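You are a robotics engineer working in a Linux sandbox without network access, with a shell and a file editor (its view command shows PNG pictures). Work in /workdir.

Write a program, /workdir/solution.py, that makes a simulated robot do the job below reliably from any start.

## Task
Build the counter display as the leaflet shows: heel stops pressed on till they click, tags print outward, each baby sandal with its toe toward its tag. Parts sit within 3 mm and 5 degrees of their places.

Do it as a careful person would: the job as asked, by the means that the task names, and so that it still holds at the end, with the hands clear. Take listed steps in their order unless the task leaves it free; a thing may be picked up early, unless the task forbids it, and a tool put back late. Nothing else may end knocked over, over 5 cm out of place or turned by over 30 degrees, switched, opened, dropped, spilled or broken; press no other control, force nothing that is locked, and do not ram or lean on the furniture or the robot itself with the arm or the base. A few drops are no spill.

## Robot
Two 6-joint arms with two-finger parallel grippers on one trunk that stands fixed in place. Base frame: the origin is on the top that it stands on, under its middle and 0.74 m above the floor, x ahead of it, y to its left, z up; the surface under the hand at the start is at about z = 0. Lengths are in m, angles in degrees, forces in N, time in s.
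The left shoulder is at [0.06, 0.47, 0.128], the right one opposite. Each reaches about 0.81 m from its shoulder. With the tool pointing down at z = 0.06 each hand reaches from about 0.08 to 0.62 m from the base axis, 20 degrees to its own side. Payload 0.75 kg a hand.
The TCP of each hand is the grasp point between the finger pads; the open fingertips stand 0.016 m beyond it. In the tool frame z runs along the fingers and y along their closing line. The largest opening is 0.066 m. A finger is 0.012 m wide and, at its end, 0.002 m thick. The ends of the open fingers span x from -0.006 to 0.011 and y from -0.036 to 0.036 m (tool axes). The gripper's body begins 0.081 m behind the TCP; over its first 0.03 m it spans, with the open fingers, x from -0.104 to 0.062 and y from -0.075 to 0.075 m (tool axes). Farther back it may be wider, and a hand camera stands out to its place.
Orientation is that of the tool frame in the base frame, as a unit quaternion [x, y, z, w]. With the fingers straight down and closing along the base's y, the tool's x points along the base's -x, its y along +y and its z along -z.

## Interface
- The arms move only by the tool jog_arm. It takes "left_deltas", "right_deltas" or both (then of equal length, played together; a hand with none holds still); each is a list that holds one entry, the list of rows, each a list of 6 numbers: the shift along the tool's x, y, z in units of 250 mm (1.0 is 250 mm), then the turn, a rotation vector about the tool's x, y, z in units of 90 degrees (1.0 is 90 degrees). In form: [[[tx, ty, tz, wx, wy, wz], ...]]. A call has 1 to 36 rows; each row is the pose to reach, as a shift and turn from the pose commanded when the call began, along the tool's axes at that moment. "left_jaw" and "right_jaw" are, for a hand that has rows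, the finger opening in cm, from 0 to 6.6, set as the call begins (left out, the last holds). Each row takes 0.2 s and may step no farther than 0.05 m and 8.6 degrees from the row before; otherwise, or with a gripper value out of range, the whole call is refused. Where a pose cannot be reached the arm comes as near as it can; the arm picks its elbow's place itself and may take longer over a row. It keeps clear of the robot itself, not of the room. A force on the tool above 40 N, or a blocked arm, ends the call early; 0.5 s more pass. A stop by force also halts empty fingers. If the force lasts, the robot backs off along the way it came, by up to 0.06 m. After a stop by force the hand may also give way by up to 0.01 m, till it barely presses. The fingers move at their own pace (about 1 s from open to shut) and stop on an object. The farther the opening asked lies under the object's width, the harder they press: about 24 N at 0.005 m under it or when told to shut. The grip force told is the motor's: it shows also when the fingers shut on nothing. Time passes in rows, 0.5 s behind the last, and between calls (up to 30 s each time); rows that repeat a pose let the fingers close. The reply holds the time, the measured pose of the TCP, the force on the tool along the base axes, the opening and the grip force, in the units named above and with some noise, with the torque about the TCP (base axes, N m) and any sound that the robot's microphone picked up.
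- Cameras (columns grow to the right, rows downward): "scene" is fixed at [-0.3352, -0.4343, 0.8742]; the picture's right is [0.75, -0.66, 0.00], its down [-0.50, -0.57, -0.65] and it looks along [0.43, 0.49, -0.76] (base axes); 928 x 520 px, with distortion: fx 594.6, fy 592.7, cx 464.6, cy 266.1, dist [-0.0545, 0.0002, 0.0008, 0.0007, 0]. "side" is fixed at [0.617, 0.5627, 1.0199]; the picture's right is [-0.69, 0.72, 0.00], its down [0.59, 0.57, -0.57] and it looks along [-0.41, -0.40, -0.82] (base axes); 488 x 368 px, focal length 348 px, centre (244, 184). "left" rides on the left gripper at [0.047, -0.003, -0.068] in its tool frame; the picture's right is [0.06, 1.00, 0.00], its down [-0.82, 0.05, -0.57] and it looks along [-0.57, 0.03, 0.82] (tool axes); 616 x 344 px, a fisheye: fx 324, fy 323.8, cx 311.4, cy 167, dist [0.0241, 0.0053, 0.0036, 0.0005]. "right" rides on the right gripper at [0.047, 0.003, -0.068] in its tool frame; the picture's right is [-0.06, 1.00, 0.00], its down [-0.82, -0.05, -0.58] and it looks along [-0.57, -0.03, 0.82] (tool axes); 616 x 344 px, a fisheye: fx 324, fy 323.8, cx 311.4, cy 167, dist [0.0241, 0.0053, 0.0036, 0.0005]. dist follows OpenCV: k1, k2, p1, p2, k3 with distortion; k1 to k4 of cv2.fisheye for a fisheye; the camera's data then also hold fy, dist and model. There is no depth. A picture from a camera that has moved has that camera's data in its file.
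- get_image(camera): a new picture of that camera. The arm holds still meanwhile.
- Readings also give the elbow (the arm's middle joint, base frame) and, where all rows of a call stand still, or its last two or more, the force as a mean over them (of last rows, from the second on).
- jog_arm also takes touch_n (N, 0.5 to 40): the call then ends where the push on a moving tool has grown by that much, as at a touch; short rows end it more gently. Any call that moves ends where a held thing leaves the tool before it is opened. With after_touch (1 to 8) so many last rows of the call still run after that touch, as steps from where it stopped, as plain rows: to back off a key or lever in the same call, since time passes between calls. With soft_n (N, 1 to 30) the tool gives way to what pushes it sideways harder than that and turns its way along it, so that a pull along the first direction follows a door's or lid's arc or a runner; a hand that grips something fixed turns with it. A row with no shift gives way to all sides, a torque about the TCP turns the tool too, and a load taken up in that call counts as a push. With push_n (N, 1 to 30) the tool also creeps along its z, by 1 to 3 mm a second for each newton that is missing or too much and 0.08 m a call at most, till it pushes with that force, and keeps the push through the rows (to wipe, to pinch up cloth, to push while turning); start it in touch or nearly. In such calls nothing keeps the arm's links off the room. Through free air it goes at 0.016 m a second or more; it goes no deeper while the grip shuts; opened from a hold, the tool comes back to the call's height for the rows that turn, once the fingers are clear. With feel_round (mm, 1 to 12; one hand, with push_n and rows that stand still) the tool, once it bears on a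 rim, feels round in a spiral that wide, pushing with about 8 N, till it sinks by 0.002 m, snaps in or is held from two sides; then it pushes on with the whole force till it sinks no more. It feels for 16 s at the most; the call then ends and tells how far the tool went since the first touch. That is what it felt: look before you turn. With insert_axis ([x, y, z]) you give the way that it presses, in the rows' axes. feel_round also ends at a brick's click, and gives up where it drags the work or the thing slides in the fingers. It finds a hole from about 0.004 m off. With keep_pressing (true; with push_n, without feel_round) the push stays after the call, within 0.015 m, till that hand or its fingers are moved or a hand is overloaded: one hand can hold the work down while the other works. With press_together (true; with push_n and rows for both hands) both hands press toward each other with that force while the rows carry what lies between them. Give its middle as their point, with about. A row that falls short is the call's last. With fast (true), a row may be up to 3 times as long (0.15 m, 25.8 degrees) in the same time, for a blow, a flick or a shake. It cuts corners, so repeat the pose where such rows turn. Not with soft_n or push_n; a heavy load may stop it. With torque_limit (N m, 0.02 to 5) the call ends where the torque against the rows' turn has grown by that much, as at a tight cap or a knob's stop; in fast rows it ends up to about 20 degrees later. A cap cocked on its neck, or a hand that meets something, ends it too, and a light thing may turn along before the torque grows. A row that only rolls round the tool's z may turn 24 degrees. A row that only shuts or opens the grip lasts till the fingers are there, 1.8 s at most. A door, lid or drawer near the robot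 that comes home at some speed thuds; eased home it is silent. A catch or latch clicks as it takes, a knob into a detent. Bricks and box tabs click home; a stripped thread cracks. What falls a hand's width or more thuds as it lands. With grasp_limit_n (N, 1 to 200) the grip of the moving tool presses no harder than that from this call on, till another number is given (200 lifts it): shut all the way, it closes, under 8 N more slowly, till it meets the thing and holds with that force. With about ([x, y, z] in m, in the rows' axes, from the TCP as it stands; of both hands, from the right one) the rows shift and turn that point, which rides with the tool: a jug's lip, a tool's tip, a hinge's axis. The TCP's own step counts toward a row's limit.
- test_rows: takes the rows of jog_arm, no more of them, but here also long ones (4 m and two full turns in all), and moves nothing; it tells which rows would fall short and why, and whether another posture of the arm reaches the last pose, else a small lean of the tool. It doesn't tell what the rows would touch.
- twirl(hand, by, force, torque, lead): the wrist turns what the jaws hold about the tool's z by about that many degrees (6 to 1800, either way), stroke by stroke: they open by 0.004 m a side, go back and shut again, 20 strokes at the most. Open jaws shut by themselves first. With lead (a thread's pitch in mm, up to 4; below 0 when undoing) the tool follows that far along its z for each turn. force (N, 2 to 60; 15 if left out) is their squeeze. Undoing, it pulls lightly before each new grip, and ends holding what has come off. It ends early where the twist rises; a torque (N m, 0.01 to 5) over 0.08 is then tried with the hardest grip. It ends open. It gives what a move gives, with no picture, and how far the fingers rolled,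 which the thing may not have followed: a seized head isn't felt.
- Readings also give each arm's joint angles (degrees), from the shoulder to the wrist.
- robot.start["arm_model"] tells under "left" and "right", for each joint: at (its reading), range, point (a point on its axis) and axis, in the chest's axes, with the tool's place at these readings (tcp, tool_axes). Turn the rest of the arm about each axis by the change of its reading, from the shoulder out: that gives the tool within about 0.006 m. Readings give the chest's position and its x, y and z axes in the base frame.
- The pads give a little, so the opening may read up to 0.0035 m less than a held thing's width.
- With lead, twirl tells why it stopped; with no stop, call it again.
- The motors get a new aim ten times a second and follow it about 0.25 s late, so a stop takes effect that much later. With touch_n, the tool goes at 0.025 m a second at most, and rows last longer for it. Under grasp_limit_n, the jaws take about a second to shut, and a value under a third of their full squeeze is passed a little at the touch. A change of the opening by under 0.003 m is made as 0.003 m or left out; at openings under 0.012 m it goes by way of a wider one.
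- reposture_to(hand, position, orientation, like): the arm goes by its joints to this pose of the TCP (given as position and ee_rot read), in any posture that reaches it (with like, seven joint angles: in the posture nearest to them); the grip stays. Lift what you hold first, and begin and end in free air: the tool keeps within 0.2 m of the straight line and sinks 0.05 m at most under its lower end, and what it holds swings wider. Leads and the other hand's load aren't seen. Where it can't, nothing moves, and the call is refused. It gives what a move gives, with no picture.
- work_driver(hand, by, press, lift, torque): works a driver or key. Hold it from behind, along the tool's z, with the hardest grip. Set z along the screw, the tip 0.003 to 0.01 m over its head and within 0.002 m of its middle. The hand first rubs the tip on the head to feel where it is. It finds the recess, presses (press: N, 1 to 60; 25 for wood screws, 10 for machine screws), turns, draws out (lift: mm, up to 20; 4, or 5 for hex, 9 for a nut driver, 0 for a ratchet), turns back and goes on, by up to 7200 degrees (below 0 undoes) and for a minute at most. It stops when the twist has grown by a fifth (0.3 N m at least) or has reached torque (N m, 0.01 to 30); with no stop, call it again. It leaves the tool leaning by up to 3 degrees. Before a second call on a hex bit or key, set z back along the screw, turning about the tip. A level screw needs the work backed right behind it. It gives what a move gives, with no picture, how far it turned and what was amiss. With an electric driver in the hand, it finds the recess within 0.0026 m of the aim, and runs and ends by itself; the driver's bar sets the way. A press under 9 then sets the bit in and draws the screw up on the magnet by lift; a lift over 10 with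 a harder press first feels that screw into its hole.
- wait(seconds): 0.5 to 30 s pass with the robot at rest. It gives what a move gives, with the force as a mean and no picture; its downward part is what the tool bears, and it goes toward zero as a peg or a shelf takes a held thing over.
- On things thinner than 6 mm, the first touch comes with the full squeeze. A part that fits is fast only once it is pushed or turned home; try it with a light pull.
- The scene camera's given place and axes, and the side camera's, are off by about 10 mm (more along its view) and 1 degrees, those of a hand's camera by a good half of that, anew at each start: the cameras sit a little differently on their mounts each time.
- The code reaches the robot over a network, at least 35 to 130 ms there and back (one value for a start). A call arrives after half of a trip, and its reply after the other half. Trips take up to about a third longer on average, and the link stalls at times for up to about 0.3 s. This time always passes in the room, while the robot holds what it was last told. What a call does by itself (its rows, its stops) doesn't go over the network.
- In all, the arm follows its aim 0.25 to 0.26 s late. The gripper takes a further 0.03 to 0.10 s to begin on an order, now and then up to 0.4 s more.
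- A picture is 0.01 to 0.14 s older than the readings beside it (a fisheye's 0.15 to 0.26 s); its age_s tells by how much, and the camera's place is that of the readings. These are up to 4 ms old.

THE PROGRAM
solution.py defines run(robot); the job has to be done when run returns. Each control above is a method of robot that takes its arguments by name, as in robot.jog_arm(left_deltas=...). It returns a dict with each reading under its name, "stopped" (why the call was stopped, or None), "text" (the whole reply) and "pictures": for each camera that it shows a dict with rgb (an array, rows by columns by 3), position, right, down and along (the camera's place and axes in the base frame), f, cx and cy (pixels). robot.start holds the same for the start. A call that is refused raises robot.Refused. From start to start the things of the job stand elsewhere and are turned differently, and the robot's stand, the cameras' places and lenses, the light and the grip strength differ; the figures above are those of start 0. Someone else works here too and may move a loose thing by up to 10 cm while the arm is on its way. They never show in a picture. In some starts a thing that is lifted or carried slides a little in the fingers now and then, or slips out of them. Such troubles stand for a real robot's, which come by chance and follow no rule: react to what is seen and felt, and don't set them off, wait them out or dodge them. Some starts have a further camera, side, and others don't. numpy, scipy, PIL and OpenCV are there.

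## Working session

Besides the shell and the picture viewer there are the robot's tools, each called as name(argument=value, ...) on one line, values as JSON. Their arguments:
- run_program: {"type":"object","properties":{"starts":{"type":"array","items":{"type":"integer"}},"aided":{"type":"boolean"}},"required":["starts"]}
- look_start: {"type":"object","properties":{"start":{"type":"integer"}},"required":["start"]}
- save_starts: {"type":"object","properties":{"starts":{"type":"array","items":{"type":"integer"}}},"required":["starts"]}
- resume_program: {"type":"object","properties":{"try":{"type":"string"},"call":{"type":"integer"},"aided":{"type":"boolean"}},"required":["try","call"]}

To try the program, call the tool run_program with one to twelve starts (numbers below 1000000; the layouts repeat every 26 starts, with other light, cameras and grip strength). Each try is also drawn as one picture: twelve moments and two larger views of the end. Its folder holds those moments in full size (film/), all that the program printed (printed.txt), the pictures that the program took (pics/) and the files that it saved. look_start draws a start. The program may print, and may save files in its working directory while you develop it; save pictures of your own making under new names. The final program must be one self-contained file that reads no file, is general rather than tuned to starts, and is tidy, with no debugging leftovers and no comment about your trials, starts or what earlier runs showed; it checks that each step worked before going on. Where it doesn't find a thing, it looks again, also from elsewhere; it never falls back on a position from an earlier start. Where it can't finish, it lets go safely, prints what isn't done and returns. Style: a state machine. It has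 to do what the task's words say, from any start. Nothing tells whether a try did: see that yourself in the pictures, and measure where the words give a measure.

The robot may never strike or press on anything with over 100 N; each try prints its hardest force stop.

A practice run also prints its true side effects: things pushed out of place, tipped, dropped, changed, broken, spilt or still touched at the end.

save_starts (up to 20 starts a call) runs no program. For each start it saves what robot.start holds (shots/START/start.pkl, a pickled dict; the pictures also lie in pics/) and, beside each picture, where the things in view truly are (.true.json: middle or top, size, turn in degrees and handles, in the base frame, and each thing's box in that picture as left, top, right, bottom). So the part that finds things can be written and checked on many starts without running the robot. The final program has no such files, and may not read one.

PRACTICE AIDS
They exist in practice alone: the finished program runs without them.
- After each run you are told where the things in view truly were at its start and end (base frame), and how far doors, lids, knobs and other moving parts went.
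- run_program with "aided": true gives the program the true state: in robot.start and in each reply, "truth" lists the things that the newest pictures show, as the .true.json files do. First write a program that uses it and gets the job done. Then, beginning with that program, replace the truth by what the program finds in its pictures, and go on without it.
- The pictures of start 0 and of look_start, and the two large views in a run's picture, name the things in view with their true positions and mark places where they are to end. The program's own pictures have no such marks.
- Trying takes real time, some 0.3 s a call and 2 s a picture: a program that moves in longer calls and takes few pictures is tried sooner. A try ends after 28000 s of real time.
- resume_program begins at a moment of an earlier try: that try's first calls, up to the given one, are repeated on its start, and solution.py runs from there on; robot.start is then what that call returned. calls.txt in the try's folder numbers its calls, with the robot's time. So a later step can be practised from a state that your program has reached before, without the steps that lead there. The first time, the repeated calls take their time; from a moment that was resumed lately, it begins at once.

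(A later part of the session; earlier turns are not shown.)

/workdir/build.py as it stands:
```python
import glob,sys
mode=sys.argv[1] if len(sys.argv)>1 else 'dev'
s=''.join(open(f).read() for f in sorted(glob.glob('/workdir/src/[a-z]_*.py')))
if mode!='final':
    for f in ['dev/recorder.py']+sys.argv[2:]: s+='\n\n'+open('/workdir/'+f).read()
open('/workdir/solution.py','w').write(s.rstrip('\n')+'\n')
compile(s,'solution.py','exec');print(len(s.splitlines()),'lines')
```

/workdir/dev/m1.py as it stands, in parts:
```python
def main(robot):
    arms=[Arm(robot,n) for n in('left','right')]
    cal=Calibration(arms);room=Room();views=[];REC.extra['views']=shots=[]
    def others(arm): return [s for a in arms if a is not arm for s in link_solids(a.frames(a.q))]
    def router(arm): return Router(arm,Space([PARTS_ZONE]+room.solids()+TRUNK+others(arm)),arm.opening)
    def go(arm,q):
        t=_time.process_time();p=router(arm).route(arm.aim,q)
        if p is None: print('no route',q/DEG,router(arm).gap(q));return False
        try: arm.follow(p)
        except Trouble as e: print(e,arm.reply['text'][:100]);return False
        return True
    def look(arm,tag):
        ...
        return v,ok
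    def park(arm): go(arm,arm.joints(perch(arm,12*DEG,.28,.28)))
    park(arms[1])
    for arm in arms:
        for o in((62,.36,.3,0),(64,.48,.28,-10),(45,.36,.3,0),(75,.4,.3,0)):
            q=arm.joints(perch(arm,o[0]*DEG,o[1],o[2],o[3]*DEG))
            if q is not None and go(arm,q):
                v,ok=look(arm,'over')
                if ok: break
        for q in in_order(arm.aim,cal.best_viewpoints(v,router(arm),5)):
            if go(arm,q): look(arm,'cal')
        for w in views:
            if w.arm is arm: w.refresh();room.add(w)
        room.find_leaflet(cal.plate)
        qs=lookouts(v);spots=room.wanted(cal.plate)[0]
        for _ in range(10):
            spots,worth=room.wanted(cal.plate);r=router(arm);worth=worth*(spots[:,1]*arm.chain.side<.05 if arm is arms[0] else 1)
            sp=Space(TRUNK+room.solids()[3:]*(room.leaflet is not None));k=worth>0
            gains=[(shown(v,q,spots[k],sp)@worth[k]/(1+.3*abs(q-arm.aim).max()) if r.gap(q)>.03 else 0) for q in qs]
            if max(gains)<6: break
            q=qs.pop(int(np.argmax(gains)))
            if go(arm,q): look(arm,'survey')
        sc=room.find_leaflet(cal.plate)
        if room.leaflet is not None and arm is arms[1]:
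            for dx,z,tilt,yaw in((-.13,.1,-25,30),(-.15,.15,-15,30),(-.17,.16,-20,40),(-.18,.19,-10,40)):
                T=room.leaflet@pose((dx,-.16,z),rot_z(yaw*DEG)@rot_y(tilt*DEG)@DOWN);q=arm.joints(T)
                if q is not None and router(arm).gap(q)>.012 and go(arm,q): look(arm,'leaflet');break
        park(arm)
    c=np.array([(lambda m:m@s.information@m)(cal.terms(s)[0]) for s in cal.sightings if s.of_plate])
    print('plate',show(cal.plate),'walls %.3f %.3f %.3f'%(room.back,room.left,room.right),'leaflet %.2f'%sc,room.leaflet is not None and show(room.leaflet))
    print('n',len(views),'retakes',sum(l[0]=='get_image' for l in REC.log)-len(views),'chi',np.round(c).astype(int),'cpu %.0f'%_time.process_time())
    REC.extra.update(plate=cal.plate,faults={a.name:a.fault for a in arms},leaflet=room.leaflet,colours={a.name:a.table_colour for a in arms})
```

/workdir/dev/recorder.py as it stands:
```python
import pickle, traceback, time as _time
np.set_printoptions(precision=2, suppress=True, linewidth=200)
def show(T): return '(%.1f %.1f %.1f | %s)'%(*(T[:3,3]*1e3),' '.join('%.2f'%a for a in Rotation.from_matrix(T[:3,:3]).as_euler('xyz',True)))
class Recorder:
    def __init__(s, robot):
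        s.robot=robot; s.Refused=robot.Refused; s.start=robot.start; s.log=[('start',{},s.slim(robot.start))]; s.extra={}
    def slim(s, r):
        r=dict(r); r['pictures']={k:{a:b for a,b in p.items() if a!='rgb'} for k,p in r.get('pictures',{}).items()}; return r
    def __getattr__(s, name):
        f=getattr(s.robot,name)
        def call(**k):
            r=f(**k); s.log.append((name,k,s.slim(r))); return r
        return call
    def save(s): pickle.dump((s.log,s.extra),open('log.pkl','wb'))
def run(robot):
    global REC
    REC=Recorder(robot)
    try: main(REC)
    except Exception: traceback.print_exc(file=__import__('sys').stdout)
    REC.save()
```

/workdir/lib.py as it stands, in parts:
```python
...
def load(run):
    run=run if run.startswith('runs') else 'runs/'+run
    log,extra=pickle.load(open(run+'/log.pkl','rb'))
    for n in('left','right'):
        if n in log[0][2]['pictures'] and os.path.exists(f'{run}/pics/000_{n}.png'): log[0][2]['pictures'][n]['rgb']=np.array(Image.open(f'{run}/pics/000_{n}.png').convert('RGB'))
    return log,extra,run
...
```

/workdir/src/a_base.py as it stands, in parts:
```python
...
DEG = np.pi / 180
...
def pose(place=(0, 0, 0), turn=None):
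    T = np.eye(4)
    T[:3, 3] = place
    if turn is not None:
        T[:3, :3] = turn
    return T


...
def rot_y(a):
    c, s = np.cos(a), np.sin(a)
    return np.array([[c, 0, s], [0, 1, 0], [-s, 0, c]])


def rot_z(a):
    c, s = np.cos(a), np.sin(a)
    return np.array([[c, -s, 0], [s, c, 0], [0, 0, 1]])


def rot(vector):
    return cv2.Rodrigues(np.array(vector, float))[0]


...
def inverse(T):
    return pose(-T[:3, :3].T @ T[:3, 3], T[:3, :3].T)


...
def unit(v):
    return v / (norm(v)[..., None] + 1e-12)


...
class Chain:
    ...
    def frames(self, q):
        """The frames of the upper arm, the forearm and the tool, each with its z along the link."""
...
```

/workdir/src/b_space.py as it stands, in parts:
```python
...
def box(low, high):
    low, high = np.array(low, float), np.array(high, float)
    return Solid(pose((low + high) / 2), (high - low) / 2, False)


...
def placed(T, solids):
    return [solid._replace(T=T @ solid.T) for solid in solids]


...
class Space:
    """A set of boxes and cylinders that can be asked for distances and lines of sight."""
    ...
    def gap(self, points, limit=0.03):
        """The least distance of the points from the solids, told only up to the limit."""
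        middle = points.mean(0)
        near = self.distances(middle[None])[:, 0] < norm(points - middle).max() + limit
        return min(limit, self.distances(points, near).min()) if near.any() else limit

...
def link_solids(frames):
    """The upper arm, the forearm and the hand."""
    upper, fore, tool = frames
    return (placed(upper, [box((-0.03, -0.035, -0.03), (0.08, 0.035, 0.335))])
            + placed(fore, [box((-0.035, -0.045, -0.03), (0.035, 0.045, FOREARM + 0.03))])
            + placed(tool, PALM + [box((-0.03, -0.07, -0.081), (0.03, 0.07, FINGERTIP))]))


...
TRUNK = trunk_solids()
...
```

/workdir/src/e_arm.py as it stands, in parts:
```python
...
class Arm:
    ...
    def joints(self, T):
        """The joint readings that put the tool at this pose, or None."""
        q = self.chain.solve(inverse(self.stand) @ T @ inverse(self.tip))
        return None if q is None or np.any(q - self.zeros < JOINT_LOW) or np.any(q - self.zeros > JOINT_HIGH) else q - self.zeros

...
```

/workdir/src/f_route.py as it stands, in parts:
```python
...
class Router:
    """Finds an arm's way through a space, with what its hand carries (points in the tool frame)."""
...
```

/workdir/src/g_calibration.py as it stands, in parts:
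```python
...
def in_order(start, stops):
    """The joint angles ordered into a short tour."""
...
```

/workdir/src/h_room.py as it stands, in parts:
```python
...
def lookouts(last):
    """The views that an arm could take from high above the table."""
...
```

View /workdir/v/a.png

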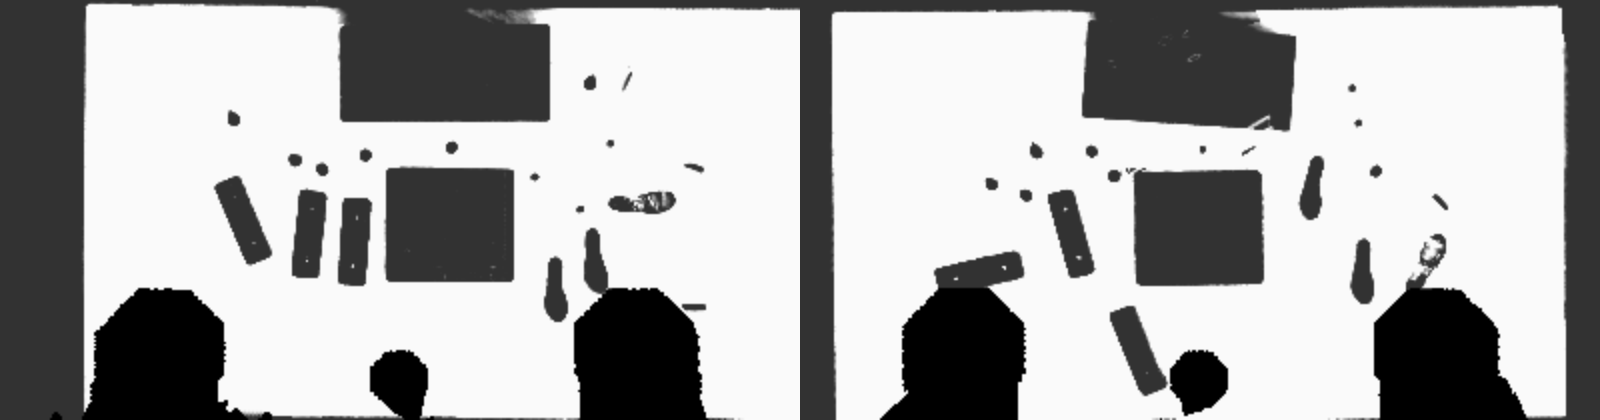

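View /workdir/v/b.png

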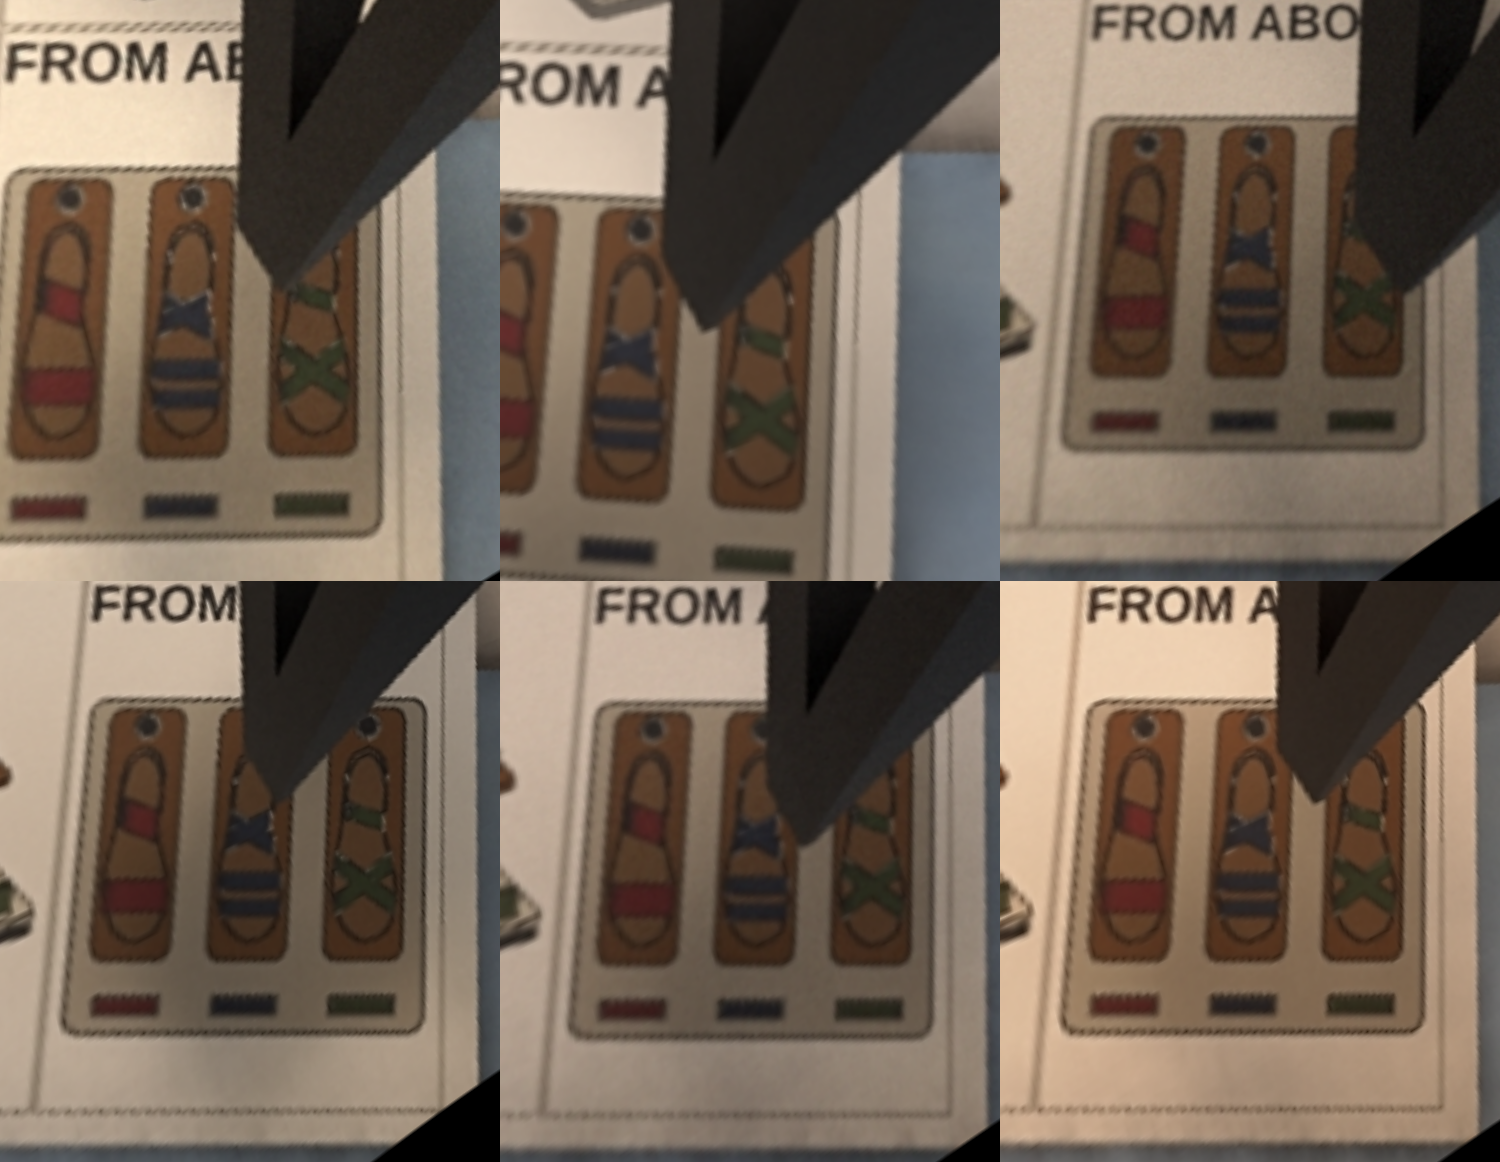

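```bash
cd /workdir
python3 - <<'E'
import json
T=json.load(open('/workdir/shots/4/pics/000_scene.true.json'))['things']
T=[(t['name'],t['centre'],t['size'],t['yaw']) for t in T]
s=open('/workdir/dev/m1.py').read()
a=s.index("        qs=lookouts(v)");b=s.index("    c=np.array")
s=s[:a]+'''        park(arm)
    solids=[x for n,c,sz,yaw in TRUTH for x in placed(pose(c,rot_z(yaw*DEG)),[box(-np.array(sz)/2,np.array(sz)/2)])]+[box((-1,-1,0),(1,1,.025))]
    def router(arm): return Router(arm,Space(solids+room.solids()+TRUNK+others(arm)),arm.opening)
    def orbit(arm,c,dirs,dist,tag):
        qs=[]
        for az,el in dirs:
            w=-rot_z(az*DEG)@rot_y(-el*DEG)@X;best=[]
            for d in(dist,dist+.03):
              for spin in np.arange(0,360,20)*DEG:
                a=unit(np.array([0,-.22,1.]));R0=Rotation.align_vectors([w],[a])[0].as_matrix();C=pose(np.array(c)-w*d,rot(w*spin)@R0)
                q=arm.joints(C@inverse(arm.mount))
                if q is not None and router(arm).gap(q)>.02: best.append((d*100+abs(q[3])+.3*abs(q[5]),q))
            if best: qs.append(min(best,key=lambda b:b[0])[1])
        print(tag,len(qs),'of',len(dirs))
        for q in in_order(arm.aim,qs):
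            if go(arm,q):
                v=arm.look();views.append(v);shots.append((len(REC.log)-1,arm.name,v.q,tag));REC.extra['shapes'].append([tuple(s) for s in TRUNK+others(arm)+link_solids(arm.frames(arm.q))[:2]])
    R=arms[1];L=arms[0]
    for k,(n,c,sz,yaw) in enumerate(TRUTH):
        if n=='baby sandal': orbit(R,c,[(0,89)]+[(yaw+a,60) for a in range(0,360,90)]+[(yaw+a,32) for a in range(0,360,45)],.16,'sandal%d'%k)
    orbit(R,TRUTH[15][1],[(0,89),(200,60),(290,35),(220,25)],.13,'stop')
    orbit(R,TRUTH[8][1],[(0,89),(200,55),(290,45),(90,50),(-90,30)],.13,'tag')
    P=room.leaflet@np.array([-.097+.02,-.15,.06,1])
    orbit(R,P[:3],[(180,35),(200,30),(190,45),(215,35)],.135,'leaflet')
    park(R)
    orbit(L,TRUTH[6][1],[(0,89),(90,50),(0,30),(-60,35)],.15,'post')
    orbit(L,TRUTH[2][1],[(0,89),(180,55),(-90,40),(90,45),(0,50),(150,30)],.17,'shelf')
    park(L);sc=0
'''+s[b:]
s=s.replace("def main(robot):","TRUTH=%r\ndef main(robot):"%T)
open('/workdir/dev/m2.py','w').write(s)
E
python3 build.py dev dev/m2.py
```

```text
1068 lines
```

run_program(starts=[30,56])

```text
start 30: the program ran to its end; ended at 318 s after 149 calls; force stops 0; side effects: none; picture: runs/011_start30/film.png
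truly, at the start (base frame, m): short post middle [0.524, 0.302, 0.024], turned -10.0 degrees; short post middle [0.489, 0.214, 0.024], turned 162.0 degrees; display shelf middle [0.258, 0.204, 0.009], turned -91.0 degrees; article tag middle [0.605, -0.277, 0.017], turned -97.0 degrees; baby sandal middle [0.45, -0.411, 0.028], turned -108.0 degrees; medium post middle [0.451, 0.146, 0.042], turned -99.0 degrees; medium post middle [0.233, 0.419, 0.042], turned 34.0 degrees; display shelf middle [0.271, 0.283, 0.009], turned -89.0 degrees; article tag middle [0.481, -0.136, 0.017], turned 3.0 degrees; baby sandal middle [0.408, -0.253, 0.024], turned -12.0 degrees; tall post middle [0.353, 0.346, 0.059], turned -73.0 degrees; tall post middle [0.406, 0.281, 0.059], turned -109.0 degrees; display shelf middle [0.4, 0.423, 0.009], turned -93.0 degrees; article tag middle [0.657, -0.251, 0.017], turned 14.0 degrees; baby sandal middle [0.244, -0.229, 0.027], turned -74.0 degrees; heel stop middle [0.485, -0.272, 0.011], turned -58.0 degrees
truly, at the end (base frame, m): short post middle [0.524, 0.302, 0.024], turned -10.0 degrees; short post middle [0.489, 0.214, 0.024], turned 162.0 degrees; display shelf middle [0.258, 0.204, 0.009], turned -91.0 degrees; article tag middle [0.605, -0.277, 0.017], turned -97.0 degrees; baby sandal middle [0.45, -0.411, 0.028], turned -108.0 degrees; medium post middle [0.451, 0.146, 0.042], turned -99.0 degrees; medium post middle [0.233, 0.419, 0.042], turned 34.0 degrees; display shelf middle [0.271, 0.283, 0.009], turned -89.0 degrees; article tag middle [0.481, -0.136, 0.017], turned 3.0 degrees; baby sandal middle [0.408, -0.253, 0.024], turned -12.0 degrees; tall post middle [0.353, 0.346, 0.059], turned -73.0 degrees; tall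 post middle [0.406, 0.281, 0.059], turned -109.0 degrees; display shelf middle [0.4, 0.423, 0.009], turned -93.0 degrees; article tag middle [0.657, -0.251, 0.017], turned 14.0 degrees; baby sandal middle [0.244, -0.229, 0.027], turned -74.0 degrees; heel stop middle [0.485, -0.272, 0.011], turned -58.0 degrees
sandal4 11 of 13
sandal9 12 of 13
sandal14 13 of 13
stop 3 of 4
tag 4 of 5
leaflet 4 of 4
post 4 of 4
shelf 6 of 6
plate (304.1 -3.3 0.0 | -0.00 0.00 0.02) walls 0.736 0.716 -0.732 leaflet 0.00 (632.0 -4.0 0.0 | 0.00 0.00 0.00)
n 69 retakes 0 chi [1 1 1 2 1 1 1 2 2 1 2 1] cpu 19

start 56: the program ran to its end; ended at 328 s after 148 calls; force stops 0; side effects: none; picture: runs/011_start56/film.png
truly, at the start (base frame, m): short post middle [0.524, 0.302, 0.024], turned -10.0 degrees; short post middle [0.489, 0.214, 0.024], turned 162.0 degrees; display shelf middle [0.258, 0.204, 0.009], turned -91.0 degrees; article tag middle [0.605, -0.277, 0.017], turned -97.0 degrees; baby sandal middle [0.45, -0.411, 0.028], turned -108.0 degrees; medium post middle [0.451, 0.146, 0.042], turned -99.0 degrees; medium post middle [0.233, 0.419, 0.042], turned 34.0 degrees; display shelf middle [0.271, 0.283, 0.009], turned -89.0 degrees; article tag middle [0.481, -0.136, 0.017], turned 3.0 degrees; baby sandal middle [0.408, -0.253, 0.024], turned -12.0 degrees; tall post middle [0.353, 0.346, 0.059], turned -73.0 degrees; tall post middle [0.406, 0.281, 0.059], turned -109.0 degrees; display shelf middle [0.4, 0.423, 0.009], turned -93.0 degrees; article tag middle [0.657, -0.251, 0.017], turned 14.0 degrees; baby sandal middle [0.244, -0.229, 0.027], turned -74.0 degrees; heel stop middle [0.485, -0.272, 0.011], turned -58.0 degrees
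truly, at the end (base frame, m): short post middle [0.524, 0.302, 0.024], turned -10.0 degrees; short post middle [0.489, 0.214, 0.024], turned 162.0 degrees; display shelf middle [0.258, 0.204, 0.009], turned -91.0 degrees; article tag middle [0.605, -0.277, 0.017], turned -97.0 degrees; baby sandal middle [0.45, -0.411, 0.028], turned -108.0 degrees; medium post middle [0.451, 0.146, 0.042], turned -99.0 degrees; medium post middle [0.233, 0.419, 0.042], turned 34.0 degrees; display shelf middle [0.271, 0.283, 0.009], turned -89.0 degrees; article tag middle [0.481, -0.136, 0.017], turned 3.0 degrees; baby sandal middle [0.408, -0.253, 0.024], turned -12.0 degrees; tall post middle [0.353, 0.346, 0.059], turned -73.0 degrees; tall post middle [0.406, 0.281, 0.059], turned -109.0 degrees; display shelf middle [0.4, 0.423, 0.009], turned -93.0 degrees; article tag middle [0.657, -0.251, 0.017], turned 14.0 degrees; baby sandal middle [0.244, -0.229, 0.027], turned -74.0 degrees; heel stop middle [0.485, -0.272, 0.011], turned -58.0 degrees
sandal4 12 of 13
sandal9 12 of 13
sandal14 13 of 13
stop 3 of 4
tag 3 of 5
leaflet 4 of 4
post 4 of 4
shelf 6 of 6
plate (304.3 -3.1 0.0 | -0.00 0.00 0.04) walls 0.736 0.716 -0.736 leaflet 0.00 (632.0 -4.0 0.0 | 0.00 0.00 0.00)
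n 69 retakes 0 chi [3 1 0 2 0 2 1 4 2 4 1 1] cpu 20
```

```bash
cd /workdir && ls -la . src dev runs | head -120 && wc -l src/*.py
```

```text
.:
total 1956
drwxr-xr-x 10 agent agent    4096 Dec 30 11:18 .
drwxr-xr-x 22 root  root     4096 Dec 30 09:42 ..
-rw-r--r--  1 agent agent 1869488 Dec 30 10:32 ba1.pkl
-rw-r--r--  1 agent agent     372 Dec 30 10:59 build.py
drwxr-xr-x  2 agent agent    4096 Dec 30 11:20 dev
-rw-r--r--  1 agent agent    3217 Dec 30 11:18 lib.py
-rw-r--r--  1 agent agent     618 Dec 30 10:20 mont.py
drwxr-xr-x  2 agent agent    4096 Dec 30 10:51 old
drwxr-xr-x  2 agent agent    4096 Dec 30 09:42 pics
-rw-r--r--  1 agent agent    1316 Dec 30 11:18 recal.py
drwxr-xr-x 19 agent agent    4096 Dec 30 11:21 runs
drwxr-xr-x 28 agent agent    4096 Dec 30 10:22 shots
-rw-r--r--  1 agent agent   52195 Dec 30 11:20 solution.py
drwxr-xr-x  2 agent agent    4096 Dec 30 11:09 src
drwxr-xr-x  3 agent agent    4096 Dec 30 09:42 start0
-rw-r--r--  1 agent agent     574 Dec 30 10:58 t1.py
-rw-r--r--  1 agent agent    1197 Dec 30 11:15 t2.py
-rw-r--r--  1 agent agent    1985 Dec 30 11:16 t3.py
-rw-r--r--  1 agent agent     621 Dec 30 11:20 t4.py
drwxr-xr-x  2 agent agent    4096 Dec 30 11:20 v

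dev:
total 24
drwxr-xr-x  2 agent agent 4096 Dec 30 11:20 .
drwxr-xr-x 10 agent agent 4096 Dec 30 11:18 ..
-rw-r--r--  1 agent agent 3302 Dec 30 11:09 m1.py
-rw-r--r--  1 agent agent 5276 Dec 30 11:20 m2.py
-rw-r--r--  1 agent agent  955 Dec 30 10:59 recorder.py

runs:
total 76
drwxr-xr-x 19 agent agent 4096 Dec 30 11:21 .
drwxr-xr-x 10 agent agent 4096 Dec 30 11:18 ..
drwxr-xr-x  3 agent agent 4096 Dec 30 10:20 002_start1
drwxr-xr-x  4 agent agent 4096 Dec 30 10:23 004_start0
drwxr-xr-x  4 agent agent 4096 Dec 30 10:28 005_start0
drwxr-xr-x  4 agent agent 4096 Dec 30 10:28 005_start26
drwxr-xr-x  4 agent agent 4096 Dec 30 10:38 006_start3
drwxr-xr-x  4 agent agent 4096 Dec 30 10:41 007_start3
drwxr-xr-x  4 agent agent 4096 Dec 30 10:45 008_start3
drwxr-xr-x  4 agent agent 4096 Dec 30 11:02 009_start0
drwxr-xr-x  4 agent agent 4096 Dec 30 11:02 009_start1
drwxr-xr-x  4 agent agent 4096 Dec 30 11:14 010_start12
drwxr-xr-x  4 agent agent 4096 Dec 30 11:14 010_start14
drwxr-xr-x  4 agent agent 4096 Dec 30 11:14 010_start2
drwxr-xr-x  4 agent agent 4096 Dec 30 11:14 010_start21
drwxr-xr-x  4 agent agent 4096 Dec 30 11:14 010_start4
drwxr-xr-x  4 agent agent 4096 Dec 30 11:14 010_start9
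drwxr-xr-x  4 agent agent 4096 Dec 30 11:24 011_start30
drwxr-xr-x  4 agent agent 4096 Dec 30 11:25 011_start56

src:
total 76
drwxr-xr-x  2 agent agent  4096 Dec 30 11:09 .
drwxr-xr-x 10 agent agent  4096 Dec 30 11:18 ..
-rw-r--r--  1 agent agent  4446 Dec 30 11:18 a_base.py
-rw-r--r--  1 agent agent  5477 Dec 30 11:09 b_space.py
-rw-r--r--  1 agent agent 10902 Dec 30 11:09 c_view.py
-rw-r--r--  1 agent agent  2024 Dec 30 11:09 d_parts.py
-rw-r--r--  1 agent agent  5256 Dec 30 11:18 e_arm.py
-rw-r--r--  1 agent agent  4533 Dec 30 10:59 f_route.py
-rw-r--r--  1 agent agent  8304 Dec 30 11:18 g_calibration.py
-rw-r--r--  1 agent agent  5018 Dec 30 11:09 h_room.py
  145 src/a_base.py
  127 src/b_space.py
  211 src/c_view.py
   40 src/d_parts.py
  110 src/e_arm.py
   95 src/f_route.py
  155 src/g_calibration.py
   95 src/h_room.py
  978 total
```

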